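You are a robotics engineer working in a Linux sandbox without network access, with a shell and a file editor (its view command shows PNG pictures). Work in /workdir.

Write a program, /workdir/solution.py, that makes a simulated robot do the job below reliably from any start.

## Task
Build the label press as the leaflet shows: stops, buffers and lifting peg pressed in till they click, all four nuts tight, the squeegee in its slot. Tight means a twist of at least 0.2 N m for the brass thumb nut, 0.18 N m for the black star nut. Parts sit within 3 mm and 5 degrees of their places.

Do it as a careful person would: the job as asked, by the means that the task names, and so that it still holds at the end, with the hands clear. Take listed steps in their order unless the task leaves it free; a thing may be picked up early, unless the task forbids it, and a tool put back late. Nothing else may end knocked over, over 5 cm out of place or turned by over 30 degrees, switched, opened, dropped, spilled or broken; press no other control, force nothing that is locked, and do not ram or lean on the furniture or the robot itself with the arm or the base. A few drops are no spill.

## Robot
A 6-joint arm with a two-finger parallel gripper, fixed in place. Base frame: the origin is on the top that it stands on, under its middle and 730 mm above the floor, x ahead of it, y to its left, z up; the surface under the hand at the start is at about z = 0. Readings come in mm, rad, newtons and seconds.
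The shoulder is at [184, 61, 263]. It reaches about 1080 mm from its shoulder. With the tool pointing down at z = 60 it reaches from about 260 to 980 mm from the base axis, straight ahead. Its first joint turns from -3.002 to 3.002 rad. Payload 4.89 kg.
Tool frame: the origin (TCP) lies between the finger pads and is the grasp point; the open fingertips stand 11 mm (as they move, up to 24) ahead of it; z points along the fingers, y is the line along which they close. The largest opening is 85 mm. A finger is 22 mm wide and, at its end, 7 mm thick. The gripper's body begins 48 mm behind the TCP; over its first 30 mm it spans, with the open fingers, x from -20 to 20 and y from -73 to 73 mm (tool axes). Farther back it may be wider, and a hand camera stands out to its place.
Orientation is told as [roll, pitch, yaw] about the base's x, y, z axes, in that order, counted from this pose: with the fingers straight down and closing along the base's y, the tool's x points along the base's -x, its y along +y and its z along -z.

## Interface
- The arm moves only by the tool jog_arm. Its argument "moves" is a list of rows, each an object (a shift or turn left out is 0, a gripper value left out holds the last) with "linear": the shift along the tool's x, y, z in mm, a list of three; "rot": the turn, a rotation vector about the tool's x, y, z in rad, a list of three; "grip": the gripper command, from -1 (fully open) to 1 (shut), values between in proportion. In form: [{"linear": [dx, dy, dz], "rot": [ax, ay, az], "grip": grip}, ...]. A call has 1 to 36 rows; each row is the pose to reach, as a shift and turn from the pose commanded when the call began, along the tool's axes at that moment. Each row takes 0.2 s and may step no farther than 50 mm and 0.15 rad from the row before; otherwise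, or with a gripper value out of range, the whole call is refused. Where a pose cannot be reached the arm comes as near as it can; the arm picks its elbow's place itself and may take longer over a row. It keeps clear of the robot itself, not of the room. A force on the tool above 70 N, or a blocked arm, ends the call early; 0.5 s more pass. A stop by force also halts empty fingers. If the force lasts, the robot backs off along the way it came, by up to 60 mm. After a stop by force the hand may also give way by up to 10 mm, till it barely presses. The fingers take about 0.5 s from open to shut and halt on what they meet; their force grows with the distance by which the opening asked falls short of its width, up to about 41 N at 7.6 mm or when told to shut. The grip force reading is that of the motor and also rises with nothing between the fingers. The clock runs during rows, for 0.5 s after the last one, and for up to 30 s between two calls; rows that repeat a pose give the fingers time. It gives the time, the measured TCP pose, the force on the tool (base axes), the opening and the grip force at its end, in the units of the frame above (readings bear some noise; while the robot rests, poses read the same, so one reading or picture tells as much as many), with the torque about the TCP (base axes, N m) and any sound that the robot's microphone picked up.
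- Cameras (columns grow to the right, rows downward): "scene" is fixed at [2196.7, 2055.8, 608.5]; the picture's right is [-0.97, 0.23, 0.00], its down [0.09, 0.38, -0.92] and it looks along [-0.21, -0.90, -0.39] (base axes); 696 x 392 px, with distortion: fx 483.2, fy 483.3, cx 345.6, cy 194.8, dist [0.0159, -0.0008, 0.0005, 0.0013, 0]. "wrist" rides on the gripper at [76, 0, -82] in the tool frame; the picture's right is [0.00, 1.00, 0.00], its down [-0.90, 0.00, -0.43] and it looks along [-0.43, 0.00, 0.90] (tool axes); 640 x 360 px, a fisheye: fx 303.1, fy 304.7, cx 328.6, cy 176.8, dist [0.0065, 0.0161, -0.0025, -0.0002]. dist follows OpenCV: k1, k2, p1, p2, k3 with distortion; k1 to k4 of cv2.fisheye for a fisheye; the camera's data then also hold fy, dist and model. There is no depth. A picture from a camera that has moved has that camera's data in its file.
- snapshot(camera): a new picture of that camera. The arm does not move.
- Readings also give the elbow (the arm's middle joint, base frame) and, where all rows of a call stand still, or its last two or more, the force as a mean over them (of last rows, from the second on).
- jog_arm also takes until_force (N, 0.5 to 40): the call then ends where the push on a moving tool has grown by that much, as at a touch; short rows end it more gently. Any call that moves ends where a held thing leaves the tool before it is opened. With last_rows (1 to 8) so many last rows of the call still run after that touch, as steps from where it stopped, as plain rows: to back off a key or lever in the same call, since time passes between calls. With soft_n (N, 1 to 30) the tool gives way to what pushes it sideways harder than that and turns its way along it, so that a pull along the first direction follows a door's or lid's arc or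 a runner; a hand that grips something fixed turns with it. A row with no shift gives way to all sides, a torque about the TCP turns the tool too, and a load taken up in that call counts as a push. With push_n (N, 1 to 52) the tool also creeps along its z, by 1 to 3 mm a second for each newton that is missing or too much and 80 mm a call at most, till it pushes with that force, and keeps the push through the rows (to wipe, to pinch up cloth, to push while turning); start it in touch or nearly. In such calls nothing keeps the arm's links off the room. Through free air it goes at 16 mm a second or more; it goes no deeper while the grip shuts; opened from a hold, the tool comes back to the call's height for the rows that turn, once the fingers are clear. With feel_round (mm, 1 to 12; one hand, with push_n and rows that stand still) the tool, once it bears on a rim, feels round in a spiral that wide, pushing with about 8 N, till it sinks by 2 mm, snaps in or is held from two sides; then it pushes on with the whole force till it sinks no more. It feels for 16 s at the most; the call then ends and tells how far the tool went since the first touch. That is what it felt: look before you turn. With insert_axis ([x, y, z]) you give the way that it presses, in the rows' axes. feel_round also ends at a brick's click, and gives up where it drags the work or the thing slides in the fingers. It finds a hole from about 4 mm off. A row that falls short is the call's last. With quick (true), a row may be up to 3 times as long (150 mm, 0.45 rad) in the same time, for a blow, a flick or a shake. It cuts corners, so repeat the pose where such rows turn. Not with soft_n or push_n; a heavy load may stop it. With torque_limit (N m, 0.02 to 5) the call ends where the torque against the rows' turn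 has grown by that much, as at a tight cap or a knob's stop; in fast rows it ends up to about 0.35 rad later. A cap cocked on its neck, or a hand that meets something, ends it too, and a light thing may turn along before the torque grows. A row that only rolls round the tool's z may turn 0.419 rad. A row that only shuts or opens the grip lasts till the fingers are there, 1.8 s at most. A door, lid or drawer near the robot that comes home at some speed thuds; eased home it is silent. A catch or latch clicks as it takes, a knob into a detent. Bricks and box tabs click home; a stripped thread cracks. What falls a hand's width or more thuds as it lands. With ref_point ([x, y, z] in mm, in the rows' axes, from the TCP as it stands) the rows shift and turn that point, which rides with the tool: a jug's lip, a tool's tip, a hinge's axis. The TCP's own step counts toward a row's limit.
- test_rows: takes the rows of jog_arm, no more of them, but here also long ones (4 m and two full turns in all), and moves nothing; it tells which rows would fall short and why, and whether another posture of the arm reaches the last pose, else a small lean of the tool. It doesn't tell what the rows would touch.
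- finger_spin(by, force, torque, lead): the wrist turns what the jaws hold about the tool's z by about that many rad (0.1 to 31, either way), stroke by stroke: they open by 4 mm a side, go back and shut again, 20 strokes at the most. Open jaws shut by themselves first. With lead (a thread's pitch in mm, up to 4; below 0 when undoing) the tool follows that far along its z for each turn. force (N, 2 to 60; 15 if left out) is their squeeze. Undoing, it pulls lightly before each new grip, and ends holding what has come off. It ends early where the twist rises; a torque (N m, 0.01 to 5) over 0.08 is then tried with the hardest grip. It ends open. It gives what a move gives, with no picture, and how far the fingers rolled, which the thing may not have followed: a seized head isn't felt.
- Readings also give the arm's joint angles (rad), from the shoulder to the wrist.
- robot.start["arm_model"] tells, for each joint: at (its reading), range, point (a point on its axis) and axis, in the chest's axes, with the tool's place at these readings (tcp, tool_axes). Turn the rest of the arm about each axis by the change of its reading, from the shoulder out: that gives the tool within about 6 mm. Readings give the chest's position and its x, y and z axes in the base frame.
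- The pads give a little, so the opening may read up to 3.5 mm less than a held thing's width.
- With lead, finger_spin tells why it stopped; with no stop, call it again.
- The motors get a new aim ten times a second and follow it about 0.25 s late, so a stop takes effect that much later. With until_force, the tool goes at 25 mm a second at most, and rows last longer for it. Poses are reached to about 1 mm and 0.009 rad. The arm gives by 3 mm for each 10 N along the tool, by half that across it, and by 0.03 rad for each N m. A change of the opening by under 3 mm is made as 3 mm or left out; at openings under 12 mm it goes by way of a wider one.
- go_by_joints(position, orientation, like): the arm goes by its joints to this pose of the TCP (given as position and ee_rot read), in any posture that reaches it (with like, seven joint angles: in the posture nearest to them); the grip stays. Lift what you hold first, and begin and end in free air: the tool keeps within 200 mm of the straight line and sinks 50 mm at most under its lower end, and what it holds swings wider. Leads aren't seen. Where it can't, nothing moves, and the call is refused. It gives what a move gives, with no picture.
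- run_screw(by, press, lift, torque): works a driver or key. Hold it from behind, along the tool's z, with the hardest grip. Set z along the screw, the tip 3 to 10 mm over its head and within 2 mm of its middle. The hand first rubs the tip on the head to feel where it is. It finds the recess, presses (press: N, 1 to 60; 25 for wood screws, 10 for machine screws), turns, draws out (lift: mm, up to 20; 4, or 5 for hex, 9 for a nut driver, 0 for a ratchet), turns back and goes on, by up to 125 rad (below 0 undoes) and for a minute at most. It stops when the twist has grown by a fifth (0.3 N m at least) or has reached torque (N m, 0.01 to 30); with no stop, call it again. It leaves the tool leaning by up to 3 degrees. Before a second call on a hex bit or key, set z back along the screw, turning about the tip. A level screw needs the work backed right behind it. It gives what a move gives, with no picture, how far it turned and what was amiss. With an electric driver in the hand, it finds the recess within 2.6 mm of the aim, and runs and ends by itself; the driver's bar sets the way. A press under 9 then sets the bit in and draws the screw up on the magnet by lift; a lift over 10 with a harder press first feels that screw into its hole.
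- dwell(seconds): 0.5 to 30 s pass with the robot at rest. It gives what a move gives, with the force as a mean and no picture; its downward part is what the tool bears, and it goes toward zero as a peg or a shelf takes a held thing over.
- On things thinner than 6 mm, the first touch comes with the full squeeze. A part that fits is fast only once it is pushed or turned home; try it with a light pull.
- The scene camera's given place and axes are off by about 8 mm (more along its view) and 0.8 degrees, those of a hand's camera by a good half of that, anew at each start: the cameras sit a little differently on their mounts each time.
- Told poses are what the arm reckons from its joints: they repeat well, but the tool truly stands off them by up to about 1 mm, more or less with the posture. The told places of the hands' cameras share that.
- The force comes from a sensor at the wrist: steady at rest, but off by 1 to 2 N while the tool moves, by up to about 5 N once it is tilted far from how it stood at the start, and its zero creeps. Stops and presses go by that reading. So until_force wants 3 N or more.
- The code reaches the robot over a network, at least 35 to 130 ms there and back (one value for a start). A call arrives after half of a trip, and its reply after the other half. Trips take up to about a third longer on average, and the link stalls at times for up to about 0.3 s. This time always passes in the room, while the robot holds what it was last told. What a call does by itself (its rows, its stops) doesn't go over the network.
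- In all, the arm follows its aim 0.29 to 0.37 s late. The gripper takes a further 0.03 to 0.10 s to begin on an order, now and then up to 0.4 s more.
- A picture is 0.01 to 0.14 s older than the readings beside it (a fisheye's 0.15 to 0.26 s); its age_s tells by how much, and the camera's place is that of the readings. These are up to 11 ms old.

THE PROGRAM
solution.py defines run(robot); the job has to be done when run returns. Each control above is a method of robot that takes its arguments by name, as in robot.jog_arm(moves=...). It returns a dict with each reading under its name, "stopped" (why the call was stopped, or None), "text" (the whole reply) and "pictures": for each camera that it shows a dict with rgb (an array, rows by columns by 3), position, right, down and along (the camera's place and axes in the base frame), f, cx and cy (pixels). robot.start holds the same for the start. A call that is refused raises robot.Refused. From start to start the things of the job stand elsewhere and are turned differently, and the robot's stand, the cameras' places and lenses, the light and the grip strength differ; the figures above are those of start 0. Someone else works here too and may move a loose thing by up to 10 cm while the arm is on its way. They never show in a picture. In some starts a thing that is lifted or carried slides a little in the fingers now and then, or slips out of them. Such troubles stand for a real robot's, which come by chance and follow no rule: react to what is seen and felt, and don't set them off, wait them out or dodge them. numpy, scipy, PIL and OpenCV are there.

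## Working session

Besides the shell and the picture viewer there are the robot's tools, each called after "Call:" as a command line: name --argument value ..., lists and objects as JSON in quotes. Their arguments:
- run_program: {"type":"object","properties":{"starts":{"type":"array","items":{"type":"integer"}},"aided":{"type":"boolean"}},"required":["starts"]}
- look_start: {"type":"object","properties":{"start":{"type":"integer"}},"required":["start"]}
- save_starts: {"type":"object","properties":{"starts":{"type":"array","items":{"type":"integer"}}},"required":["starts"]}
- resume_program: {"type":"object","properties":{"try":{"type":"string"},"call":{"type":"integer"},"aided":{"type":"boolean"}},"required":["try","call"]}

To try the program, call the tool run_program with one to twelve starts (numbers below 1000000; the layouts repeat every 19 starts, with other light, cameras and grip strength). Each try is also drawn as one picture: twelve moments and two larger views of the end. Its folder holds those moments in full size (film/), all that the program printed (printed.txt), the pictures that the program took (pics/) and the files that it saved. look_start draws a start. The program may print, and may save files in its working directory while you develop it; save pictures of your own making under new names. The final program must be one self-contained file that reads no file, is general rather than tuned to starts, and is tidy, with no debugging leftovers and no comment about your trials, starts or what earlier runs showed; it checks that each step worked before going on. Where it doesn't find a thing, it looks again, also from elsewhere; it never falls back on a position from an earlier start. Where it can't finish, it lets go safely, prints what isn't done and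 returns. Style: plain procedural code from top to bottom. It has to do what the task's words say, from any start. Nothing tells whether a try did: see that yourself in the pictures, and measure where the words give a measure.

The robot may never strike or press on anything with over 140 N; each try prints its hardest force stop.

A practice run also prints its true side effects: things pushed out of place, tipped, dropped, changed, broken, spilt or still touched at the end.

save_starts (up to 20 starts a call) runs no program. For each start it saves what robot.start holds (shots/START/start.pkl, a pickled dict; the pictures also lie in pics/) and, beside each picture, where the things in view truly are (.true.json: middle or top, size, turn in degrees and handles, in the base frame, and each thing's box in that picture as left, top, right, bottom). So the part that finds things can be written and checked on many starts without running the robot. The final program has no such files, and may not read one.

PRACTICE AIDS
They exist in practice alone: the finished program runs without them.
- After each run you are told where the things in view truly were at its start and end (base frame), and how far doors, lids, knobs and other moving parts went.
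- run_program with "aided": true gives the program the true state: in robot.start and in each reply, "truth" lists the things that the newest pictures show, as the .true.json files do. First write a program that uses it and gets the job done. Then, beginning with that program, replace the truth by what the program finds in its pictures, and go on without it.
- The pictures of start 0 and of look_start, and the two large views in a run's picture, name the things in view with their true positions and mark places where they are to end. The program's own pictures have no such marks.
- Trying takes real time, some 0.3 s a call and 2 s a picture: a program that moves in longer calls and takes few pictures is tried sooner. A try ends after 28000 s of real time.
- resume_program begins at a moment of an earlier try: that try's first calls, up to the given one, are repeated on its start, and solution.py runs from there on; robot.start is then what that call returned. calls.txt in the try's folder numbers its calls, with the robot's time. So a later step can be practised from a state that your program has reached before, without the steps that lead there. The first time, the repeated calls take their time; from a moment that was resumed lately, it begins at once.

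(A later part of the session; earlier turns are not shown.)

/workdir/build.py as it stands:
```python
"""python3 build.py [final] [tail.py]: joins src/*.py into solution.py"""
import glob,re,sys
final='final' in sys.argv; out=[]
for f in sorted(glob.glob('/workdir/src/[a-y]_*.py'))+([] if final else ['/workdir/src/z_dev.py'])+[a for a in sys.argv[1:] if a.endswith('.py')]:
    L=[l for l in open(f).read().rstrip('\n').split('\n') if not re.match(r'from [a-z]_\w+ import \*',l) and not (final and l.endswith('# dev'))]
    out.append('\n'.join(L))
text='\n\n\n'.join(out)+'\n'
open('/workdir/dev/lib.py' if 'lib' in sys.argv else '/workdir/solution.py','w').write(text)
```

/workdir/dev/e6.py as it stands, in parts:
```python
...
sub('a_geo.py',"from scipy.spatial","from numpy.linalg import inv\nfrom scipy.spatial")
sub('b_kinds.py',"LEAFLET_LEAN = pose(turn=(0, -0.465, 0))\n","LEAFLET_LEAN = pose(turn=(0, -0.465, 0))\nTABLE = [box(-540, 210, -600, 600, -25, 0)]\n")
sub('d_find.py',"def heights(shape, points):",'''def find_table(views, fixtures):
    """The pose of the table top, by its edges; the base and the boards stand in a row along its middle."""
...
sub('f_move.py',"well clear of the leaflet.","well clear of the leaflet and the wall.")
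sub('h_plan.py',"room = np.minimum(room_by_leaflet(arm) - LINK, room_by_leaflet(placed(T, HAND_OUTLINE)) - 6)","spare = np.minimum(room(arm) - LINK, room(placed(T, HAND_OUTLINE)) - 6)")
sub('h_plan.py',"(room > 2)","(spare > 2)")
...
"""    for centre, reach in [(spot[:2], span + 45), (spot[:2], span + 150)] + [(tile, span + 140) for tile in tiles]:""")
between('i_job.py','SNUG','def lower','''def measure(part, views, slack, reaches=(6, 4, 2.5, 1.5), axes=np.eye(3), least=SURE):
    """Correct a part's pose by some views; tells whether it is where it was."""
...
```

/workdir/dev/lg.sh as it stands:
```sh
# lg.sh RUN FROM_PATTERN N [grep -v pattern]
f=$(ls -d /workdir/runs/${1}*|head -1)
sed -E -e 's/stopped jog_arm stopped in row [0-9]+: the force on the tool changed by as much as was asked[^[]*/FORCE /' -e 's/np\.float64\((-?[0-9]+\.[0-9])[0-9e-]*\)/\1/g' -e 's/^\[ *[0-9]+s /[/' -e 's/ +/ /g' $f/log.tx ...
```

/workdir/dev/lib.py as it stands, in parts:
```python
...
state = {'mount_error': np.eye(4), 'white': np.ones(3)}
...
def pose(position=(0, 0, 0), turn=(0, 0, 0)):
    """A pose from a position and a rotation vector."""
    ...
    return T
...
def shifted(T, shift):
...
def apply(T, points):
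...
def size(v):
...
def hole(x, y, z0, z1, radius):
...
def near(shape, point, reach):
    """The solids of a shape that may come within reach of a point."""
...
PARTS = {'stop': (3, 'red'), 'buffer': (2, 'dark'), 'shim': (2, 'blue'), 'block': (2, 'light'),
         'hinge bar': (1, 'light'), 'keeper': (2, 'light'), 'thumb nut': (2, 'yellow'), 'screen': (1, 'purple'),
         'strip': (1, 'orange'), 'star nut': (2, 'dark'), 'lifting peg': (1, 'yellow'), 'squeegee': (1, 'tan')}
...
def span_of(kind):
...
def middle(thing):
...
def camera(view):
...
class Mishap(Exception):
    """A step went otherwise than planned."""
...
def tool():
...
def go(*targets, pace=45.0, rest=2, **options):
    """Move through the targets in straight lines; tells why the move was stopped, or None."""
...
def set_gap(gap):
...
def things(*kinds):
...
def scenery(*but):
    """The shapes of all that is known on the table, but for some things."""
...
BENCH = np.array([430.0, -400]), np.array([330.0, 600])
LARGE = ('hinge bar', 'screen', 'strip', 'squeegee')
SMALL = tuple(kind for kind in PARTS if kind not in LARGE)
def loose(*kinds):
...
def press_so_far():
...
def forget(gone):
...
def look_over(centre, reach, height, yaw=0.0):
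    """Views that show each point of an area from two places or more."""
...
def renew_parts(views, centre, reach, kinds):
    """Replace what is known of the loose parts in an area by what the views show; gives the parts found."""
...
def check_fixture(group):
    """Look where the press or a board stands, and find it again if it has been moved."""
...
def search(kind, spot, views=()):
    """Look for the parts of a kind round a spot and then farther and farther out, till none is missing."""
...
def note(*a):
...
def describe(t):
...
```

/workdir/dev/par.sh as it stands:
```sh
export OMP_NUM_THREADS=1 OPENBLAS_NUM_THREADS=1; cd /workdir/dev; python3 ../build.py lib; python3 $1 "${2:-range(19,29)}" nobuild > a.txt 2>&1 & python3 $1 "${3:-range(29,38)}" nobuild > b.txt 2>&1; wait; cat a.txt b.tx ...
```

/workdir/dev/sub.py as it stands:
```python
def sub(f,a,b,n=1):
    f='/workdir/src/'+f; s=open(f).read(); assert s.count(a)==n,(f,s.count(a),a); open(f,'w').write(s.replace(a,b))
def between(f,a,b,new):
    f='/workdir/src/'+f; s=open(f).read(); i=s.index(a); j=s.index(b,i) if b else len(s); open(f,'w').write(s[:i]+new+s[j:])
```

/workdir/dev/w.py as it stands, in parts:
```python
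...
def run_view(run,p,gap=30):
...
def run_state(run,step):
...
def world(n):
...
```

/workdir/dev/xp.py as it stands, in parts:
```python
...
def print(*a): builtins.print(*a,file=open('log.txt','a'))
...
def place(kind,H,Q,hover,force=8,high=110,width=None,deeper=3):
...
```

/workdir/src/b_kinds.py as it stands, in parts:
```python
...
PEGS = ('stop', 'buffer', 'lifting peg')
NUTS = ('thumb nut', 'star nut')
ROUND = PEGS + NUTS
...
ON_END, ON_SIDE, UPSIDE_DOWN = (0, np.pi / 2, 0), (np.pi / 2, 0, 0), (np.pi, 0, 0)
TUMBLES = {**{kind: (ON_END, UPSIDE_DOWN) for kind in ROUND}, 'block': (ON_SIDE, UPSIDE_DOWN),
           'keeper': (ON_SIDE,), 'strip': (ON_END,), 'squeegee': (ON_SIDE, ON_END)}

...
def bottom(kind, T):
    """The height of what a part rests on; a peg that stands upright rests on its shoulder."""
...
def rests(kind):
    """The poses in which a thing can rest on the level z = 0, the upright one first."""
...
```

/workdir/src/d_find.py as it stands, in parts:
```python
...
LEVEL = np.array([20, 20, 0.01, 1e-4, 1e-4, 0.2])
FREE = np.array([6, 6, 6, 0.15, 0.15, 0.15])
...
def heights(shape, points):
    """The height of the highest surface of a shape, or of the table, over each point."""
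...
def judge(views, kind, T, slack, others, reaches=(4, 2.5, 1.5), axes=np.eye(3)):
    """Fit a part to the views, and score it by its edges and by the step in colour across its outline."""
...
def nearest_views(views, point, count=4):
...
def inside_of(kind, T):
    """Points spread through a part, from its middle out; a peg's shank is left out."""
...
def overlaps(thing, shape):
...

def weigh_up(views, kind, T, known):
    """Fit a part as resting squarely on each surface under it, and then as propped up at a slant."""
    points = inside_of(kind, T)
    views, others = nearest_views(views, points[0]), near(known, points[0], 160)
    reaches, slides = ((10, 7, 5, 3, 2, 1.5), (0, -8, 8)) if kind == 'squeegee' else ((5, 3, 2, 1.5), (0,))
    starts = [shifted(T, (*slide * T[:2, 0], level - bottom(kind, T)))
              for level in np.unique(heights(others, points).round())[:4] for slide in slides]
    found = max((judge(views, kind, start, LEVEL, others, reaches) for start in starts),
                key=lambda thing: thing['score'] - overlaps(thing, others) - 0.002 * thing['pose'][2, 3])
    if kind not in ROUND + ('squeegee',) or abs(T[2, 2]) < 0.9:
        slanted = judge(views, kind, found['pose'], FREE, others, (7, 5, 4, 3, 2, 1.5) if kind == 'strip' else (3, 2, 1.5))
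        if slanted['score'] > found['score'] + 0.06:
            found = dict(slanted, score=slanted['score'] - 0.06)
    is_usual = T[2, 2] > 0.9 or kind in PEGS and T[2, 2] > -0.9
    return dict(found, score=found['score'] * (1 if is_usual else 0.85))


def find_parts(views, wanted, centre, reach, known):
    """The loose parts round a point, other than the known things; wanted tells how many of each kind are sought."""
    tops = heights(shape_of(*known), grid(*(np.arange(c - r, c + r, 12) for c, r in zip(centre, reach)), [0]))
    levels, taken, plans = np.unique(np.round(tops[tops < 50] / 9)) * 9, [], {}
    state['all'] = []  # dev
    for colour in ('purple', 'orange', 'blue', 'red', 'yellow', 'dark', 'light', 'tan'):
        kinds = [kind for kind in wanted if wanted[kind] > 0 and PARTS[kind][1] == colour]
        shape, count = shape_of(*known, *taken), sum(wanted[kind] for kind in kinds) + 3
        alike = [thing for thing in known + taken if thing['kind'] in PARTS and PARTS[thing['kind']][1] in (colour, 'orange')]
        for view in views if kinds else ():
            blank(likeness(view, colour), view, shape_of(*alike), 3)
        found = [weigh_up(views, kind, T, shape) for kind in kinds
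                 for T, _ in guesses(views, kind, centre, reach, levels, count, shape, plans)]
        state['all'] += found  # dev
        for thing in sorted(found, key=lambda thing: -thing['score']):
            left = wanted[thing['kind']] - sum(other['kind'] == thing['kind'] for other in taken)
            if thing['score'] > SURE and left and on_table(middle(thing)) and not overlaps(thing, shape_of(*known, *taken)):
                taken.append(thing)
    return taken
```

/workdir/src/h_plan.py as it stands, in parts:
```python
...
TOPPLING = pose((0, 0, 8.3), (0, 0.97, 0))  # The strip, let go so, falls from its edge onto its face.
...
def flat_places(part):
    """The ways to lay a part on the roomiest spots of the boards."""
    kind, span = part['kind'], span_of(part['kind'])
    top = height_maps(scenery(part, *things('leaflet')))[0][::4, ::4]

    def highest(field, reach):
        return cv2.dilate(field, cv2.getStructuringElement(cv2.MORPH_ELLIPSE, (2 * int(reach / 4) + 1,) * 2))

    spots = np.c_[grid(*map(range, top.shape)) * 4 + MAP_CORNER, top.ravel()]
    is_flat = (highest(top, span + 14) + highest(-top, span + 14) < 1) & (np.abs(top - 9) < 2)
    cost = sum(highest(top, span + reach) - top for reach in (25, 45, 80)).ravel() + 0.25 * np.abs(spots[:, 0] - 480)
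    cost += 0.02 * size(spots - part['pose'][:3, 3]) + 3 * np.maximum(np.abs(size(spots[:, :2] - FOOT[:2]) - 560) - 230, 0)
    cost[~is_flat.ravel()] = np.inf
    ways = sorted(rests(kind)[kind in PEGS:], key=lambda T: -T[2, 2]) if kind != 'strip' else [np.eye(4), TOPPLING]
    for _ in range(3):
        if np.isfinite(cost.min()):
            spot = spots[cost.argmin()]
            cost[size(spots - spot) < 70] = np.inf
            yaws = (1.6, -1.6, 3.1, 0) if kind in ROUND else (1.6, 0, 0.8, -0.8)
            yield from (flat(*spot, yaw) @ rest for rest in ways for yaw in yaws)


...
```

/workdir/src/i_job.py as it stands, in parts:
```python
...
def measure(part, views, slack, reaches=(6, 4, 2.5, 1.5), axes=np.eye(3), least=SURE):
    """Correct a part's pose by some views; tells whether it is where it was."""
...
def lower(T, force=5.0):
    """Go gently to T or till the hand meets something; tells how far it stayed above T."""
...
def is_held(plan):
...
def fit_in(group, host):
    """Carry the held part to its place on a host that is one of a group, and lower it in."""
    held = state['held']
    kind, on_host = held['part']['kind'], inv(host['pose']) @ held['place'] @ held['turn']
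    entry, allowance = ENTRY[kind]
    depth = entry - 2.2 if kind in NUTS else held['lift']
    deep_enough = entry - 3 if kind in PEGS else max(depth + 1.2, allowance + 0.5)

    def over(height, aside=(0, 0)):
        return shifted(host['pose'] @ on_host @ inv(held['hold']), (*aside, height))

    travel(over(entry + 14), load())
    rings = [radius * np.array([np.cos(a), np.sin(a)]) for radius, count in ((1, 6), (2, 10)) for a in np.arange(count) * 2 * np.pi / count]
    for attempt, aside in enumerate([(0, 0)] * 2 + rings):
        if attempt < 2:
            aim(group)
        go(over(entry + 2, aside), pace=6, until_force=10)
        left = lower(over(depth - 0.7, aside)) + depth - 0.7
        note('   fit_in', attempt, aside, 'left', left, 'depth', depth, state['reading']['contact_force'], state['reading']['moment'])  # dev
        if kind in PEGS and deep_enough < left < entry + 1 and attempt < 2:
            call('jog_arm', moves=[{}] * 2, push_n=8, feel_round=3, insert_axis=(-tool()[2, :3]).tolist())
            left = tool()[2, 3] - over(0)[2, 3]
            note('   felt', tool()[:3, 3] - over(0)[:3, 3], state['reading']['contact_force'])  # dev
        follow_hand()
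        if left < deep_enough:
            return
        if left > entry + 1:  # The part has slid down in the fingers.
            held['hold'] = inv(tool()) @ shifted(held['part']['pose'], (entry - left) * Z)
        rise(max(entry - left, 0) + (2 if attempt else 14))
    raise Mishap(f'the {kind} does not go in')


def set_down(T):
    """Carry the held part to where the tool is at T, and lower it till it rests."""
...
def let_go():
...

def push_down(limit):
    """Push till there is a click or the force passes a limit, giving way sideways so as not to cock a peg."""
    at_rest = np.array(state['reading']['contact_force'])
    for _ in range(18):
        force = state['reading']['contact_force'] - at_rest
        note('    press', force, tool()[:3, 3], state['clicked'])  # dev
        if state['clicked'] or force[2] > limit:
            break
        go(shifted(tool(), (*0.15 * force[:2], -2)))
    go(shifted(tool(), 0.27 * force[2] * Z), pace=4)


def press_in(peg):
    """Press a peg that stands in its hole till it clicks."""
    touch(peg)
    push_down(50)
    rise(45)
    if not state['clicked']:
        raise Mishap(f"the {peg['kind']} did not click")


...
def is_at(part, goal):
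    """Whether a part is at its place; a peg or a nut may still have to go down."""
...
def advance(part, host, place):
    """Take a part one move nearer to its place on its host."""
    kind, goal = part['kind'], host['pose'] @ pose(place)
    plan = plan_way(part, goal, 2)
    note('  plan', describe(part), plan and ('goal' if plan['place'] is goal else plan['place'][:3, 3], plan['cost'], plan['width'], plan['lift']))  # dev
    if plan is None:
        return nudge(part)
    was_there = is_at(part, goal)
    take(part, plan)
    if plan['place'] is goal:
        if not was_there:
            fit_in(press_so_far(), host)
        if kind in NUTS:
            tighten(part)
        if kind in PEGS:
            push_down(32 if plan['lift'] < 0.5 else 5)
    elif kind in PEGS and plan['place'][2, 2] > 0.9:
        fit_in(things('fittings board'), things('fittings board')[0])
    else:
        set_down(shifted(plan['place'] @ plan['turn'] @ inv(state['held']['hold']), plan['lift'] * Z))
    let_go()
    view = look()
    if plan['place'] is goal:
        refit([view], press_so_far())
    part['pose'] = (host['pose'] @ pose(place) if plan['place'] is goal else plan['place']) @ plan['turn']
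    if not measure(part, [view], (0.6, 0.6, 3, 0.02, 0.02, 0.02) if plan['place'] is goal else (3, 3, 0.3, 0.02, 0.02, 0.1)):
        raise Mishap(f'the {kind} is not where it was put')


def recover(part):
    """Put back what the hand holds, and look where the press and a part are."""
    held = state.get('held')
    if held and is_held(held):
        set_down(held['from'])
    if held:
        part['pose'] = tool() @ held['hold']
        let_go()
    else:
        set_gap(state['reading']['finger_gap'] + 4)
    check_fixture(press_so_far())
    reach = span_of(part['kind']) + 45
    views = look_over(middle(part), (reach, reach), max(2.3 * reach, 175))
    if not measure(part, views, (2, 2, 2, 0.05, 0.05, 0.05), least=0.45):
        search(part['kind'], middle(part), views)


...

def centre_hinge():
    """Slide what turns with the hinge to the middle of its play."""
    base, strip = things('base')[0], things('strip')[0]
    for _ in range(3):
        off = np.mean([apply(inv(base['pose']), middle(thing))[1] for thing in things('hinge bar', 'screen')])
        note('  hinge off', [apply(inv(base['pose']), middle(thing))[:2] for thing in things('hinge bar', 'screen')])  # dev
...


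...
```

```bash
cd /workdir; cat > dev/reg.py <<'E'
from w import *
for n in eval(sys.argv[1]):
    V=world(n); ref=[t for t in state['things'] if t['kind'] in PARTS]
    forget(ref); t=time.time()
    for kinds,off,reach,vs in ((SMALL,300,(195,185),V[11:17]),(LARGE,-300,(250,280),V[17:])):
        renew_parts(vs,apply(state['table'],(0,off,0))[:2],np.add(reach,20),kinds)
    got=loose(*PARTS); out=[]
    for r in ref:
        c=[g for g in got if g['kind']==r['kind']]
        g=min(c,key=lambda g:size(middle(g)-middle(r)),default=None)
        if g is None: out.append('MISS '+describe(r)); continue
        d=size(middle(g)-middle(r)); a=np.degrees(np.arccos(np.clip(abs(g['pose'][:3,2]@r['pose'][:3,2]),0,1)))
        if d>1.5 or a>12: out.append(f'{d:.1f} {a:.0f} REF {describe(r)} GOT {describe(g)}')
    print(n,len(ref),len(got),round(time.time()-t),'low',sorted((round(float(g['score']),2),g['kind']) for g in got)[:2],*out,sep='\n   ' if 0 else ' | ',flush=True)
E
time bash dev/par.sh reg.py
```

```text
19 | 20 | 20 | 23 | low | [(0.53, 'hinge bar'), (0.58, 'buffer')] | 1.6 3 REF squeegee [ 354.8 -530.1   45.6] yaw 3 tilt 3 score 0.46 sh 0.78 GOT squeegee [ 354.6 -531.2   46.8] yaw 3 tilt 0 score 0.64 sh 0.82
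20 | 20 | 20 | 24 | low | [(0.44, 'hinge bar'), (0.5, 'squeegee')]
21 | 20 | 20 | 21 | low | [(0.46, 'hinge bar'), (0.53, 'squeegee')]
22 | 20 | 20 | 20 | low | [(0.43, 'squeegee'), (0.5, 'hinge bar')]
23 | 20 | 20 | 22 | low | [(0.44, 'hinge bar'), (0.56, 'squeegee')]
24 | 20 | 20 | 21 | low | [(0.32, 'squeegee'), (0.49, 'hinge bar')] | 17.0 4 REF squeegee [ 358.6 -669.9   44.3] yaw -1 tilt 4 score 0.38 sh 0.62 GOT squeegee [ 362.2 -667.8   60.8] yaw -0 tilt 0 score 0.32 sh 0.51
25 | 19 | 20 | 23 | low | [(0.45, 'hinge bar'), (0.46, 'lifting peg')]
26 | 20 | 20 | 22 | low | [(0.45, 'hinge bar'), (0.45, 'squeegee')] | 4.3 0 REF squeegee [ 368.  -622.3   60.8] yaw -3 tilt 0 score 0.34 sh 0.53 GOT squeegee [ 363.7 -622.1   60.8] yaw -2 tilt 0 score 0.45 sh 0.63
27 | 20 | 20 | 21 | low | [(0.49, 'hinge bar'), (0.62, 'lifting peg')]
28 | 20 | 20 | 19 | low | [(0.43, 'hinge bar'), (0.61, 'squeegee')]
29 | 20 | 20 | 21 | low | [(0.51, 'hinge bar'), (0.6, 'buffer')]
30 | 20 | 20 | 20 | low | [(0.53, 'strip'), (0.54, 'hinge bar')] | 5.2 25 REF strip [ 622.5 -624.    17. ] yaw 13 tilt 24 score 0.79 sh 0.93 GOT strip [ 623.5 -625.3   12.1] yaw 10 tilt 5 score 0.53 sh 0.66
31 | 20 | 20 | 21 | low | [(0.54, 'hinge bar'), (0.59, 'lifting peg')] | 9.5 0 REF squeegee [ 388.4 -654.7   37.8] yaw -0 tilt 0 score 0.47 sh 0.68 GOT squeegee [ 391.2 -653.8   46.8] yaw -1 tilt 0 score 0.72 sh 0.89
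32 | 20 | 20 | 19 | low | [(0.53, 'hinge bar'), (0.67, 'buffer')]
33 | 20 | 20 | 19 | low | [(0.51, 'hinge bar'), (0.56, 'stop')]
34 | 20 | 20 | 23 | low | [(0.51, 'hinge bar'), (0.65, 'lifting peg')]
35 | 20 | 20 | 22 | low | [(0.54, 'hinge bar'), (0.55, 'squeegee')] | 6.7 3 REF squeegee [ 364.2 -633.7   40.4] yaw -0 tilt 3 score 0.38 sh 0.64 GOT squeegee [ 362.3 -633.2   46.7] yaw 0 tilt 0 score 0.55 sh 0.67
36 | 20 | 20 | 22 | low | [(0.52, 'hinge bar'), (0.6, 'block')]
37 | 20 | 20 | 20 | low | [(0.48, 'hinge bar'), (0.52, 'squeegee')] | 2.7 5 REF squeegee [ 371.3 -555.5   44.1] yaw -3 tilt 5 score 0.42 sh 0.69 GOT squeegee [ 371.6 -556.    46.7] yaw -2 tilt 0 score 0.52 sh 0.63
real	3m37.386s
user	6m40.808s
sys	0m1.466s
```

```bash
cd /workdir; cp -r src src_bak1; cp dev/a.txt dev/reg_a0.txt; cp dev/b.txt dev/reg_b0.txt; cat > dev/e8.py <<'E'
from sub import *
sub('b_kinds.py',"""TUMBLES = {**{kind: (ON_END, UPSIDE_DOWN) for kind in ROUND}, 'block': (ON_SIDE, UPSIDE_DOWN),
           'keeper': (ON_SIDE,), 'strip': (ON_END,), 'squeegee': (ON_SIDE, ON_END)}""",
"""ON_SHANK = (0, 1.1, 0)
TUMBLES = {**{kind: (ON_END, UPSIDE_DOWN) for kind in NUTS}, **{kind: (ON_END, UPSIDE_DOWN, ON_SHANK) for kind in PEGS},
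           'block': (ON_SIDE, UPSIDE_DOWN), 'keeper': (ON_SIDE,), 'strip': (ON_END,), 'squeegee': (ON_SIDE, ON_END)}""")
sub('h_plan.py',"""    ways = sorted(rests(kind)[kind in PEGS:], key=lambda T: -T[2, 2]) if kind != 'strip' else [np.eye(4), TOPPLING]
""","""    ways = sorted(rests(kind)[kind in PEGS:3], key=lambda T: -T[2, 2]) if kind != 'strip' else [np.eye(4), TOPPLING]
""")
between('d_find.py',"def weigh_up(","def find_parts(",'''def weigh_up(views, kind, T, known):
    """Fit a part as resting squarely on each surface under it, and then as propped up at a slant."""
    points = inside_of(kind, T)
    views, others = nearest_views(views, points[0]), near(known, points[0], 160)
    reaches, slides = ((10, 7, 5, 3, 2, 1.5), (0, -8, 8)) if kind == 'squeegee' else ((5, 3, 2, 1.5), (0,))
    sight = camera(views[0])[:3, 3] - points[0] if views else Z
    starts = [shifted(T, (*slide * T[:2, 0], 0) + (level - bottom(kind, T)) * sight / sight[2])
              for level in np.unique(heights(others, points).round())[:4] for slide in slides]
    found = max((judge(views, kind, start, LEVEL, others, reaches) for start in starts),
                key=lambda thing: thing['score'] - overlaps(thing, others) - 0.002 * thing['pose'][2, 3])
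    if kind not in ROUND + ('squeegee',) or abs(T[2, 2]) < 0.9:
        slanted = judge(views, kind, found['pose'], FREE, others, (7, 5, 4, 3, 2, 1.5) if kind == 'strip' else (3, 2, 1.5))
        if slanted['score'] > found['score'] + 0.06:
            found = dict(slanted, score=slanted['score'] - 0.06)
    if kind in PEGS and T[2, 2] > 0.9:  # A peg stands upright only in a hole.
        holes = np.array([place[:2, 3] for sort, place, _ in known if sort == 'hole'])
        odds = 1 if size(holes - found['pose'][:2, 3]).min() < 3.5 else 0.6
    else:
        odds = 1 if T[2, 2] > 0.9 or kind in PEGS and abs(T[2, 2]) < 0.1 else 0.85
    return dict(found, score=found['score'] * odds)


''')
E
cd dev; python3 e8.py; cd ..; time bash dev/par.sh reg.py
```

```text
19 | 20 | 20 | 24 | low | [(0.53, 'hinge bar'), (0.59, 'buffer')] | 1.6 3 REF squeegee [ 354.8 -530.1   45.6] yaw 3 tilt 3 score 0.46 sh 0.78 GOT squeegee [ 354.6 -531.2   46.8] yaw 3 tilt 0 score 0.64 sh 0.82
20 | 20 | 20 | 25 | low | [(0.44, 'hinge bar'), (0.5, 'squeegee')]
21 | 20 | 19 | 23 | low | [(0.45, 'hinge bar'), (0.57, 'block')] | MISS squeegee [ 387.5 -699.8   46.8] yaw 168 tilt 0 score 0.36 sh 0.64
22 | 20 | 20 | 23 | low | [(0.43, 'squeegee'), (0.5, 'hinge bar')]
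23 | 20 | 20 | 25 | low | [(0.44, 'hinge bar'), (0.56, 'squeegee')]
24 | 20 | 20 | 24 | low | [(0.32, 'squeegee'), (0.49, 'hinge bar')] | 17.0 4 REF squeegee [ 358.6 -669.9   44.3] yaw -1 tilt 4 score 0.38 sh 0.62 GOT squeegee [ 362.3 -667.8   60.8] yaw -0 tilt 0 score 0.32 sh 0.51
25 | 19 | 20 | 25 | low | [(0.45, 'hinge bar'), (0.46, 'lifting peg')]
26 | 20 | 20 | 24 | low | [(0.4, 'squeegee'), (0.45, 'hinge bar')] | 2.3 0 REF squeegee [ 368.  -622.3   60.8] yaw -3 tilt 0 score 0.34 sh 0.53 GOT squeegee [ 370.3 -622.5   60.8] yaw -3 tilt 0 score 0.40 sh 0.60
27 | 20 | 20 | 24 | low | [(0.49, 'hinge bar'), (0.62, 'lifting peg')]
28 | 20 | 19 | 24 | low | [(0.61, 'squeegee'), (0.65, 'buffer')] | MISS hinge bar [ 446.5 -781.7   18.8] yaw -9 tilt 0 score 0.48 sh 0.68
29 | 20 | 20 | 23 | low | [(0.51, 'hinge bar'), (0.53, 'buffer')]
30 | 20 | 20 | 22 | low | [(0.49, 'hinge bar'), (0.53, 'strip')] | 5.2 25 REF strip [ 622.5 -624.    17. ] yaw 13 tilt 24 score 0.79 sh 0.93 GOT strip [ 623.5 -625.3   12.1] yaw 10 tilt 5 score 0.53 sh 0.66
31 | 20 | 20 | 23 | low | [(0.54, 'hinge bar'), (0.6, 'block')] | 9.5 0 REF squeegee [ 388.4 -654.7   37.8] yaw -0 tilt 0 score 0.47 sh 0.68 GOT squeegee [ 391.2 -653.8   46.8] yaw -1 tilt 0 score 0.72 sh 0.89
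32 | 20 | 20 | 22 | low | [(0.53, 'hinge bar'), (0.67, 'buffer')]
33 | 20 | 20 | 22 | low | [(0.51, 'hinge bar'), (0.56, 'stop')]
34 | 20 | 20 | 25 | low | [(0.51, 'hinge bar'), (0.65, 'lifting peg')]
35 | 20 | 20 | 24 | low | [(0.53, 'hinge bar'), (0.55, 'squeegee')] | 6.7 3 REF squeegee [ 364.2 -633.7   40.4] yaw -0 tilt 3 score 0.38 sh 0.64 GOT squeegee [ 362.3 -633.2   46.7] yaw 0 tilt 0 score 0.55 sh 0.67
36 | 20 | 20 | 23 | low | [(0.52, 'hinge bar'), (0.6, 'block')]
37 | 20 | 20 | 23 | low | [(0.48, 'hinge bar'), (0.52, 'squeegee')] | 2.7 5 REF squeegee [ 371.3 -555.5   44.1] yaw -3 tilt 5 score 0.42 sh 0.69 GOT squeegee [ 371.6 -556.    46.7] yaw -2 tilt 0 score 0.52 sh 0.63
real	4m1.679s
user	7m23.513s
sys	0m1.523s
```

```bash
cd /workdir; grep -H "squeegee" runs/032_start*/log.txt runs/027_start43/log.txt runs/026_start24/log.txt | grep -v "measure\|STEP\|final" | cut -c1-190; cat > dev/q12.py <<'E'
from w import *
for n in (21,24,26):
    V=world(n); sq=things('squeegee')
    b=things('screen board')[0]; print(describe(b))
    forget(sq)
    f=find_parts(V[17:],{'squeegee':1},b['pose'][:2,3],(270,280),state['things'])
    for s in sorted(state['all'],key=lambda a:-a['score'])[:3]: print(n,describe(s),(inv(b['pose'])@s['pose'])[:3,3].round(1))
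    T=b['pose']@pose((-80,105,9)); vs=nearest_views(V[17:],T[:3,3]+30*Z)
    s=judge(vs,'squeegee',T,LEVEL,near(scenery(),T[:3,3],160),(10,7,5,3,2,1.5)); print('  prior',describe(s),(inv(b['pose'])@s['pose'])[:3,3].round(1), overlaps(s,scenery()))
E
cd dev; python3 q12.py
```

```text
runs/032_start57/log.txt:[ 186s c61 p30] squeegee [ 352.8 -531.4   46.7] yaw 3 tilt 0 score 0.72 sh 0.84
runs/032_start58/log.txt:[ 184s c53 p26] squeegee [ 336.3 -598.    46.7] yaw 5 tilt 0 score 0.69 sh 0.82
runs/032_start58/log.txt:[2428s c611 p125]   plan squeegee [ 336.3 -598.    46.7] yaw 5 tilt 0 score 0.69 sh 0.82 ('goal', np.float64(0.494955380236171), np.float64(16.0), np.float64(-0.0))
runs/032_start59/log.txt:[ 184s c53 p26] squeegee [ 387.5 -700.9   46.8] yaw 168 tilt 0 score 0.65 sh 0.81
runs/032_start59/log.txt:[2338s c587 p106]   plan squeegee [ 387.5 -700.9   46.8] yaw 168 tilt 0 score 0.65 sh 0.81 ('goal', np.float64(0.5060884874756137), np.float64(16.0), np.float64(-0.0
runs/032_start60/log.txt:[ 148s c53 p26] squeegee [ 361.5 -633.3   46.8] yaw -0 tilt 0 score 0.53 sh 0.70
runs/032_start61/log.txt:[ 217s c73 p36] squeegee [ 371.2 -656.    46.7] yaw -3 tilt 0 score 0.60 sh 0.72
runs/032_start61/log.txt:[2270s c550 p111]   plan squeegee [ 371.2 -656.    46.7] yaw -3 tilt 0 score 0.60 sh 0.72 ('goal', np.float64(0.4757378687380543), np.float64(16.0), np.float64(-0.0)
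runs/032_start62/log.txt:[ 150s c53 p26] squeegee [ 357.5 -671.3   46.7] yaw -0 tilt 0 score 0.60 sh 0.76
runs/032_start62/log.txt:[2289s c553 p108]   plan squeegee [ 357.5 -671.3   46.7] yaw -0 tilt 0 score 0.60 sh 0.76 ('goal', np.float64(0.48541756074169595), np.float64(16.0), np.float64(-0.0
runs/032_start63/log.txt:[ 180s c53 p26] squeegee [ 302.  -653.6   46.7] yaw 6 tilt 0 score 0.64 sh 0.81
runs/032_start63/log.txt:[2256s c503 p101]   plan squeegee [ 302.  -653.6   46.7] yaw 6 tilt 0 score 0.64 sh 0.81 ('goal', np.float64(0.5254182769834671), np.float64(16.0), np.float64(-0.0))
runs/027_start43/log.txt:[ 148s c53 p26] squeegee [ 358.6 -670.6   46.3] yaw -0 tilt 0 score 0.57 sh 0.70
runs/027_start43/log.txt:[2369s c520 p98]   plan squeegee [ 358.6 -670.6   46.3] yaw -0 tilt 0 score 0.57 sh 0.70 ('goal', np.float64(0.47278685525459024), np.float64(14.4), np.float64(-0.0)
runs/027_start43/log.txt:[2497s c585 p101]   MISHAP the squeegee does not go in
runs/027_start43/log.txt:[2521s c599 p105]    search squeegee [ 354.91 -671.02] 90.08 []
runs/027_start43/log.txt:[2535s c607 p109]    search squeegee [ 354.91 -671.02] 195.08 ['squeegee [ 357.9 -670.3   46.3] yaw -0 tilt 0 score 0.54 sh 0.66']
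runs/027_start43/log.txt:[2535s c607 p109]   plan squeegee [ 357.9 -670.3   46.3] yaw -0 tilt 0 score 0.54 sh 0.66 ('goal', np.float64(0.47299795144003864), np.float64(14.4), np.float64(-0.0
runs/027_start43/log.txt:[2574s c626 p113]   plan squeegee [ 508.  -331.2   56.2] yaw 180 tilt 0 score 0.54 sh 0.66 ('goal', np.float64(0.41287194953557066), np.float64(14.4), np.float64(-0.
runs/027_start43/log.txt:[2708s c691 p116]   MISHAP the squeegee does not go in
runs/027_start43/log.txt:[2732s c705 p120]   plan squeegee [ 506.9 -332.3   59.1] yaw -180 tilt 2 score 0.54 sh 0.66 ('goal', np.float64(0.4183963342276299), np.float64(14.4), np.float64(-0.
runs/026_start24/log.txt:[ 143s c53 p26] squeegee [ 357.7 -671.5   46.3] yaw 2 tilt 0 score 0.37 sh 0.48
screen board [ 440.9 -729.4    4.5] yaw 1 tilt 0 score 0.47 sh 0.00
21 squeegee [ 388.8 -693.2   46.8] yaw 156 tilt 0 score 0.12 sh 0.24 [-51.6  36.9   9. ]
21 squeegee [ 419.1 -816.3   49.7] yaw 140 tilt 0 score 0.08 sh 0.23 [-22.9 -86.6  12. ]
21 squeegee [ 302.8 -930.8   63.8] yaw 140 tilt 0 score 0.05 sh 0.20 [-140.7 -199.6   26. ]
  prior squeegee [ 361.3 -623.9   46.8] yaw 1 tilt 0 score 0.19 sh 0.41 [-78.2 106.6   9. ] False
screen board [ 437.  -776.8    4.5] yaw -0 tilt 0 score 0.33 sh 0.00
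24 squeegee [ 362.3 -667.8   60.8] yaw -0 tilt 0 score 0.32 sh 0.51 [-75.6 108.5  23. ]
24 squeegee [ 373.4 -669.5   59.3] yaw -4 tilt 84 score 0.19 sh 0.43 [-102.   106.5   55.5]
24 squeegee [ 365.6 -681.4   31. ] yaw 179 tilt 90 score 0.10 sh 0.29 [-72.2  57.2  31. ]
  prior squeegee [ 360.5 -669.7   46.7] yaw 1 tilt 0 score 0.28 sh 0.42 [-77.4 106.6   9. ] False
screen board [ 437.1 -733.7    4.5] yaw -3 tilt 0 score 0.33 sh 0.00
26 squeegee [ 357.3 -621.8   60.8] yaw 177 tilt 0 score 0.50 sh 0.70 [-85.5 107.6  23. ]
26 squeegee [ 391.2 -623.2   53.6] yaw -80 tilt 91 score 0.12 sh 0.35 [-13.8 107.8  54. ]
26 squeegee [ 369.7 -623.8   54. ] yaw -85 tilt 90 score 0.12 sh 0.23 [-35.3 105.4  54. ]
  prior squeegee [ 362.  -623.4   46.8] yaw -2 tilt 0 score 0.36 sh 0.51 [-80.7 106.2   9. ] False
```

```bash
cd /workdir; cat > dev/e9.py <<'E'
from sub import *
sub('d_find.py',"""    sight = camera(views[0])[:3, 3] - points[0] if views else Z
    starts = [shifted(T, (*slide * T[:2, 0], 0) + (level - bottom(kind, T)) * sight / sight[2])
""","""    starts = [shifted(T, (*slide * T[:2, 0], level - bottom(kind, T)))
""")
# fit_in
sub('i_job.py',"""    deep_enough = entry - 3 if kind in PEGS else max(depth + 1.2, allowance + 0.5)
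""","""    deep_enough = entry - 3 if kind in PEGS else max(depth + 1.2, allowance + 0.5)
    depth += 0.2 if held['lift'] > 0.2 and kind not in NUTS else -0.7
""")
sub('i_job.py',"left = lower(over(depth - 0.7, aside)) + depth - 0.7","left = lower(over(depth, aside)) + depth")
sub('i_job.py',"""        if left > entry + 1:  # The part has slid down in the fingers.
""","""        if left > entry + 8:
            raise Mishap(f'something is in the way of the {kind}')
        if left > entry + 1:  # The part has slid down in the fingers.
""")
between('i_job.py',"def push_down(","def press_in(",'''def push_down(limit, floor=0.0):
    """Push till there is a click, the force passes a limit or the tool is down at a floor; it gives way sideways
    so as not to cock a peg."""
    at_rest = np.array(state['reading']['contact_force'])
    for _ in range(18):
        force = state['reading']['contact_force'] - at_rest
        note('    press', force, tool()[:3, 3], state['clicked'])  # dev
        if state['clicked'] or force[2] > limit or tool()[2, 3] < floor or go(shifted(tool(), (*0.15 * force[:2], -2))):
            break
    go(shifted(tool(), 0.27 * max(state['reading']['contact_force'][2] - at_rest[2], 0) * Z), pace=4)


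''')
sub('i_job.py',"""        if kind in PEGS:
            push_down(32 if plan['lift'] < 0.5 else 5)
""","""        if kind == 'lifting peg':  # It fits so tightly that it would not stand by itself.
            push_down(32, tool()[2, 3] - part['pose'][2, 3] + goal[2, 3] + plan['lift'] + 2.5)
""")
between('i_job.py',"def recover(","def centre_hinge(",'''def recover(part, yaw):
    """Put back what the hand holds, and look where the press and a part are, with the hand turned by yaw."""
    held = state.get('held')
    if held and is_held(held):
        set_down(held['from'])
    if held:
        part['pose'] = tool() @ held['hold']
        let_go()
    else:
        set_gap(state['reading']['finger_gap'] + 4)
    check_fixture(press_so_far())
    reach = span_of(part['kind']) + 45
    views = look_over(middle(part), (reach, reach), max(2.3 * reach, 175), yaw)
    if not measure(part, views, (2, 2, 2, 0.05, 0.05, 0.05), least=0.45):
        search(part['kind'], middle(part), views)


def do_step(kind, host_kind, place):
    """Bring a part to its place and make it fast there; tells whether that was done."""
    host = next(thing for thing in press_so_far() if thing['kind'] == host_kind)
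    part, state['clicked'], upset = {'kind': kind, 'pose': pose((*BENCH[0], 0))}, False, False

    def promise(thing):
        is_in_the_way = size(middle(thing) - goal[:3, 3]) < 70
        return 9 * is_at(thing, goal) + 4 * is_in_the_way + thing['pose'][2, 2] + thing['score']

    for attempt in range(16):
        try:
            if upset or not loose(kind):
                recover(part, (0, 1.6, -1.6)[attempt // 2 % 3])
            upset, goal = False, host['pose'] @ pose(place)
            if not loose(kind):
                return False
            part = max(loose(kind), key=promise)
            if not is_at(part, goal) or kind in NUTS and not part.get('tight'):
                advance(part, host, place)
                continue
            if kind in PEGS and not state['clicked']:
                press_in(part)
            if kind not in NUTS:
                part['pose'] = shifted(part['pose'], (middle({'kind': kind, 'pose': goal}) - middle(part)) * Z)
            part['built'] = True
            return True
        except Mishap as mishap:
            print(f'{kind}: {mishap}')
            note('  MISHAP', mishap)  # dev
            upset = True
    return False


''')
E
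cd dev; python3 e9.py; cd ..; bash dev/lg.sh 032_start57 "MISHAP" 60 "FORCE \|press \|refit"
```

```text
[c257 p57] MISHAP the buffer is not where it was
[c267 p61] measure buffer [-1.29 -0.33 0.48] [ 3.89 -6.43 -0.09] 0.17 0.23 0.53
[c267 p61] search buffer [ 531.88 -116.74] 54.0 []
[c275 p65] search buffer [ 531.88 -116.74] 159.0 ['star nut [498.4 -8. 20. ] yaw 0 tilt 0 score 0.90 sh 0.95', 'buffer [ 531.5 -116.4 15.4] yaw 0 tilt 0 score 0.35 sh 0.42']
[c275 p65] plan buffer [ 531.5 -116.4 15.4] yaw 0 tilt 0 score 0.35 sh 0.42 ('goal', 2.4, 18.0, -0.0)
[c279 p66] measure buffer [0.72 0.33 0.01] [-0.88 0.18 0. ] 0.21 0.31 0.47
[c279 p66] MISHAP the buffer is not where it was
[c289 p70] measure buffer [-0.99 -0.11 0.63] [-2.55 -6.88 -0.14] 0.25 0.34 0.54
[c289 p70] search buffer [ 531.45 -116.36] 54.0 []
[c297 p74] search buffer [ 531.45 -116.36] 159.0 ['star nut [498.4 -8.2 20. ] yaw 0 tilt 0 score 0.88 sh 0.94', 'buffer [ 531.7 -116.6 15.4] yaw 0 tilt 0 score 0.36 sh 0.44']
[c297 p74] plan buffer [ 531.7 -116.6 15.4] yaw 0 tilt 0 score 0.36 sh 0.44 ('goal', 2.4, 18.0, -0.0)
[c301 p75] measure buffer [0.36 0.31 0. ] [-0.71 -0.08 0. ] 0.2 0.29 0.45
[c301 p75] MISHAP the buffer is not where it was
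[c311 p79] measure buffer [-0.86 -0.09 0.46] [-1.26 -7.29 -0.09] 0.25 0.34 0.56
[c311 p79] search buffer [ 531.7 -116.58] 54.0 []
[c319 p83] search buffer [ 531.7 -116.58] 159.0 ['star nut [498.5 -8.2 20. ] yaw 0 tilt 0 score 0.88 sh 0.93', 'buffer [ 529.9 -117.6 15.3] yaw -0 tilt 0 score 0.40 sh 0.49']
[c319 p83] plan buffer [ 529.9 -117.6 15.3] yaw -0 tilt 0 score 0.40 sh 0.49 ('goal', 2.4, 18.0, -0.0)
[c323 p84] measure buffer [-0.7 -0.72 0. ] [ 2.08 -0.64 0. ] 0.12 0.24 0.27
[c323 p84] MISHAP the buffer is not where it was
[c333 p88] measure buffer [0.69 0.27 1.43] [14.05 3.8 -0.01] 0.26 0.32 0.66
[c333 p88] search buffer [ 529.88 -117.62] 54.0 ['buffer [ 532.1 -116.2 15.3] yaw -0 tilt 0 score 0.37 sh 0.43']
[c333 p88] plan buffer [ 532.1 -116.2 15.3] yaw -0 tilt 0 score 0.37 sh 0.43 ('goal', 1.9, 18.0, -0.0)
[c337 p89] measure buffer [ 0.05 0.39 -0. ] [ 0.4 -0.07 -0. ] 0.17 0.26 0.42
[c337 p89] MISHAP the buffer is not where it was
[c347 p93] measure buffer [-1.93 -0.66 0.55] [ 8.32 -16.8 -0.19] 0.19 0.26 0.53
[c347 p93] search buffer [ 532.11 -116.25] 54.0 []
[c355 p97] search buffer [ 532.11 -116.25] 159.0 ['star nut [498.6 -8.2 20. ] yaw -0 tilt 0 score 0.88 sh 0.94', 'buffer [ 531.8 -116.6 15.3] yaw 0 tilt 0 score 0.37 sh 0.45']
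[c355 p97] plan buffer [ 531.8 -116.6 15.3] yaw 0 tilt 0 score 0.37 sh 0.45 ('goal', 2.5, 18.0, -0.0)
[c359 p98] measure buffer [ 1. -0.04 0. ] [ 0.36 0.1 -0. ] 0.14 0.23 0.4
[c359 p98] MISHAP the buffer is not where it was
[c369 p102] measure buffer [-1.59 -0.25 0.41] [ 0.92 -12.66 -0.21] 0.21 0.29 0.51
[c369 p102] search buffer [ 531.8 -116.59] 54.0 []
[c377 p106] search buffer [ 531.8 -116.59] 159.0 ['star nut [498.4 -8.3 20. ] yaw 0 tilt 0 score 0.87 sh 0.92', 'buffer [ 531.6 -116.4 15.4] yaw 0 tilt 0 score 0.36 sh 0.43']
[c377 p106] plan buffer [ 531.6 -116.4 15.4] yaw 0 tilt 0 score 0.36 sh 0.43 ('goal', 2.4, 18.0, -0.0)
[c381 p107] measure buffer [0.93 0.04 0. ] [0.19 0.05 0. ] 0.13 0.22 0.38
[c381 p107] MISHAP the buffer is not where it was
[c391 p111] measure buffer [-0.65 -0.19 0.48] [ 0.29 -6.05 -0.12] 0.22 0.28 0.59
[c391 p111] search buffer [ 531.56 -116.4 ] 54.0 []
[c399 p115] search buffer [ 531.56 -116.4 ] 159.0 ['star nut [498.6 -8.3 20. ] yaw -0 tilt 0 score 0.87 sh 0.92', 'buffer [ 533.2 -115.6 15.3] yaw -0 tilt 0 score 0.37 sh 0.45']
[c399 p115] plan buffer [ 533.2 -115.6 15.3] yaw -0 tilt 0 score 0.37 sh 0.45 ('goal', 2.5, 18.0, -0.0)
[c403 p116] measure buffer [-1.14 -0.49 -0.01] [-0.39 -0.4 -0. ] 0.2 0.29 0.49
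[c403 p116] MISHAP the buffer is not where it was
[c413 p120] measure buffer [-1.03 -0.65 0.2 ] [ 3.74 -1.94 -0. ] 0.29 0.36 0.62
[c413 p120] search buffer [ 533.2 -115.62] 54.0 []
[c421 p124] search buffer [ 533.2 -115.62] 159.0 ['star nut [498.5 -7.9 20. ] yaw -0 tilt 0 score 0.88 sh 0.93', 'buffer [ 531.5 -116.2 15.4] yaw 0 tilt 0 score 0.37 sh 0.45']
[c421 p124] plan buffer [ 531.5 -116.2 15.4] yaw 0 tilt 0 score 0.37 sh 0.45 ('goal', 2.4, 18.0, -0.0)
[c425 p125] measure buffer [0.93 0.24 0. ] [-0.82 0.12 -0. ] 0.23 0.32 0.5
[c425 p125] MISHAP the buffer is not where it was
[c435 p129] measure buffer [-1.28 -0.44 0.63] [ 5.44 -12.81 -0.13] 0.22 0.29 0.56
[c435 p129] search buffer [ 531.52 -116.21] 54.0 []
[c443 p133] search buffer [ 531.52 -116.21] 159.0 ['star nut [498.4 -8.2 20. ] yaw 0 tilt 0 score 0.89 sh 0.95', 'buffer [ 531.6 -116.5 15.4] yaw 0 tilt 0 score 0.37 sh 0.44']
[c443 p133] plan buffer [ 531.6 -116.5 15.4] yaw 0 tilt 0 score 0.37 sh 0.44 ('goal', 2.4, 18.0, -0.0)
[c447 p134] measure buffer [0.61 0.09 0. ] [-0.58 0.25 0. ] 0.16 0.27 0.35
[c447 p134] MISHAP the buffer is not where it was
[c457 p138] measure buffer [-0.84 -0.07 0.42] [ 0.16 -7.59 -0.13] 0.2 0.26 0.57
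[c457 p138] search buffer [ 531.58 -116.48] 54.0 []
[c465 p142] search buffer [ 531.58 -116.48] 159.0 ['star nut [498.5 -8.2 20. ] yaw 0 tilt 0 score 0.87 sh 0.93', 'buffer [ 531. -116.9 15.4] yaw 0 tilt 0 score 0.32 sh 0.38']
[c465 p142] plan buffer [ 531. -116.9 15.4] yaw 0 tilt 0 score 0.32 sh 0.38 ('goal', 1.9, 18.0, -0.0)
[c469 p143] measure buffer [-2.17 -0.16 -0.01] [-0.25 -0.62 0. ] 0.1 0.2 0.23
[c469 p143] MISHAP the buffer is not where it was
```

```bash
cd /workdir; ls runs/032_start57/*.pkl runs/032_start60/*.pkl; bash dev/lg.sh 032_start60 "MISHAP" 400 "FORCE \|press \|refit\|fit_in\|gap\|pick short" | head -24; cat > dev/q13.py <<'E'
from w import *
run_state('032_start57',4)
forget([t for t in loose('buffer')])
for ps,c,r in ((range(58,62),(531.9,-116.7),54),(range(62,66),(531.9,-116.7),159),(range(67,71),(531.9,-116.7),54)):
    V=[run_view('032_start57',p,30) for p in ps]
    f=find_parts(V,{'buffer':1},np.array(c),(r,r),state['things'])
    print([describe(s) for s in f]); 
    for s in sorted(state['all'],key=lambda a:-a['score'])[:4]: print('   ',describe(s))
E
cd dev; python3 q13.py
```

```text
runs/032_start57/state_0.pkl
runs/032_start57/state_1.pkl
runs/032_start57/state_2.pkl
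runs/032_start57/state_3.pkl
runs/032_start57/state_4.pkl
runs/032_start60/state_0.pkl
[c62 p27] MISHAP the hand was stopped on its way
[c72 p31] measure stop [ 0.82 -1.04 -0.15] [ 1.95 4.89 -0. ] 0.0 0.06 0.0
[c72 p31] search stop [ 532.02 -457.51] 52.0 ['stop [ 533.9 -465.5 19.5] yaw -0 tilt 0 score 0.50 sh 0.54']
[c72 p31] plan stop [ 561.7 -205. 26.5] yaw 0 tilt 0 score 0.74 sh 0.82 ('goal', 6.9, 14.0, 3.3)
[c76 p32] measure stop [ 0.15 0.04 -0. ] [-1.64 -1.92 0. ] 0.62 0.72 0.75
[c83 p33] measure stop [-0.44 0.66 -0.2 ] [ 0.33 -0.12 -0. ] 0.26 0.45 0.33
[c87 p34] measure stop [-0.23 -0.29 0.07] [ 0.24 0.07 -0. ] 0.08 0.2 0.16
[c87 p34] measure stop [-0.94 -0.26 -0.21] [-20.73 -3.71 0.03] 0.12 0.27 0.21
[c87 p34] MISHAP the stop has shifted in the fingers
[c102 p38] measure stop [0.48 0.32 0.61] [-4.32 2.74 -0.02] 0.29 0.5 0.34
[c102 p38] search stop [ 561.17 -205.03] 52.0 ['stop [ 561.4 -205. 26.5] yaw -0 tilt 0 score 0.75 sh 0.83']
[c102 p38] plan stop [ 561.4 -205. 26.5] yaw -0 tilt 0 score 0.75 sh 0.83 ('goal', 7.2, 14.0, 4.9)
[c106 p39] measure stop [ 0.01 0.11 -0.01] [-0.75 1.61 -0. ] 0.73 0.85 0.73
[c113 p40] measure stop [0.35 0.77 0.18] [-0.84 0.13 0. ] 0.43 0.52 0.68
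[c117 p41] measure stop [-0.1 -0.51 -0.12] [ 0.76 0.05 -0. ] 0.14 0.29 0.23
[c117 p41] measure stop [ 0.07 -2.55 5.04] [63.6 13.44 -0.33] 0.81 0.96 0.7
[c125 p42] measure stop [ 0.04 -0.12 1.52] [ 1.56 0.97 -0. ] 0.57 0.63 0.8
[c148 p42] MISHAP the stop did not click
[c158 p46] measure stop [2.25 0.96 0.55] [-4.89 10.18 0.01] 0.18 0.33 0.3
[c158 p46] search stop [ 533.13 -457.58] 52.0 ['stop [ 535.5 -500.2 21. ] yaw 90 tilt 90 score 0.73 sh 0.76', 'stop [ 533.9 -469.1 20.9] yaw 97 tilt 95 score 0.66 sh 0.74']
[c158 p46] plan stop [ 535.5 -500.2 21. ] yaw 90 tilt 90 score 0.73 sh 0.76 (array([ 561.56, -204.26, 21. ]), 8.5, 14.0, 4.1)
[c162 p47] measure stop [-0.17 -0.65 -0.02] [ 4.77 0.06 -1.71] 0.61 0.71 0.74
[c169 p48] measure stop [ 0.49 -0.01 -0.69] [0.27 0.58 0. ] 0.49 0.58 0.7
[c174 p49] measure stop [ 0.3 -0.61 -0.01] [0.64 1.85 0. ] 0.68 0.76 0.81
['buffer [ 531.5 -118.    19.7] yaw -115 tilt 58 score 0.52 sh 0.73']
    buffer [ 531.5 -118.    19.7] yaw -115 tilt 58 score 0.52 sh 0.73
    buffer [ 532.8 -115.5   15.3] yaw -0 tilt 180 score 0.28 sh 0.38
    buffer [ 530.9 -116.2   18. ] yaw 26 tilt 90 score 0.26 sh 0.39
    buffer [ 532.5 -116.    15.4] yaw 0 tilt 0 score 0.24 sh 0.46
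['buffer [ 531.  -118.3   19.8] yaw -114 tilt 57 score 0.54 sh 0.76']
    buffer [ 531.  -118.3   19.8] yaw -114 tilt 57 score 0.54 sh 0.76
    buffer [ 531.5 -116.6   15.4] yaw 0 tilt 0 score 0.27 sh 0.56
    buffer [ 382.4 -269.9   24.5] yaw -179 tilt 81 score 0.25 sh 0.47
    buffer [683.1 -29.2  10.7] yaw -91 tilt 88 score 0.25 sh 0.48
['buffer [ 531.4 -117.7   19.5] yaw -117 tilt 58 score 0.50 sh 0.69']
    buffer [ 531.4 -117.7   19.5] yaw -117 tilt 58 score 0.50 sh 0.69
    buffer [ 532.4 -115.2   15.3] yaw 0 tilt 180 score 0.27 sh 0.37
    buffer [ 530.9 -118.5   18. ] yaw -113 tilt 90 score 0.26 sh 0.32
    buffer [ 533.6 -112.6   18. ] yaw 56 tilt 90 score 0.25 sh 0.34
```

```bash
cd /workdir; python3 build.py; python3 -c "import ast;ast.parse(open('solution.py').read())"
```

```text
(no output)
```

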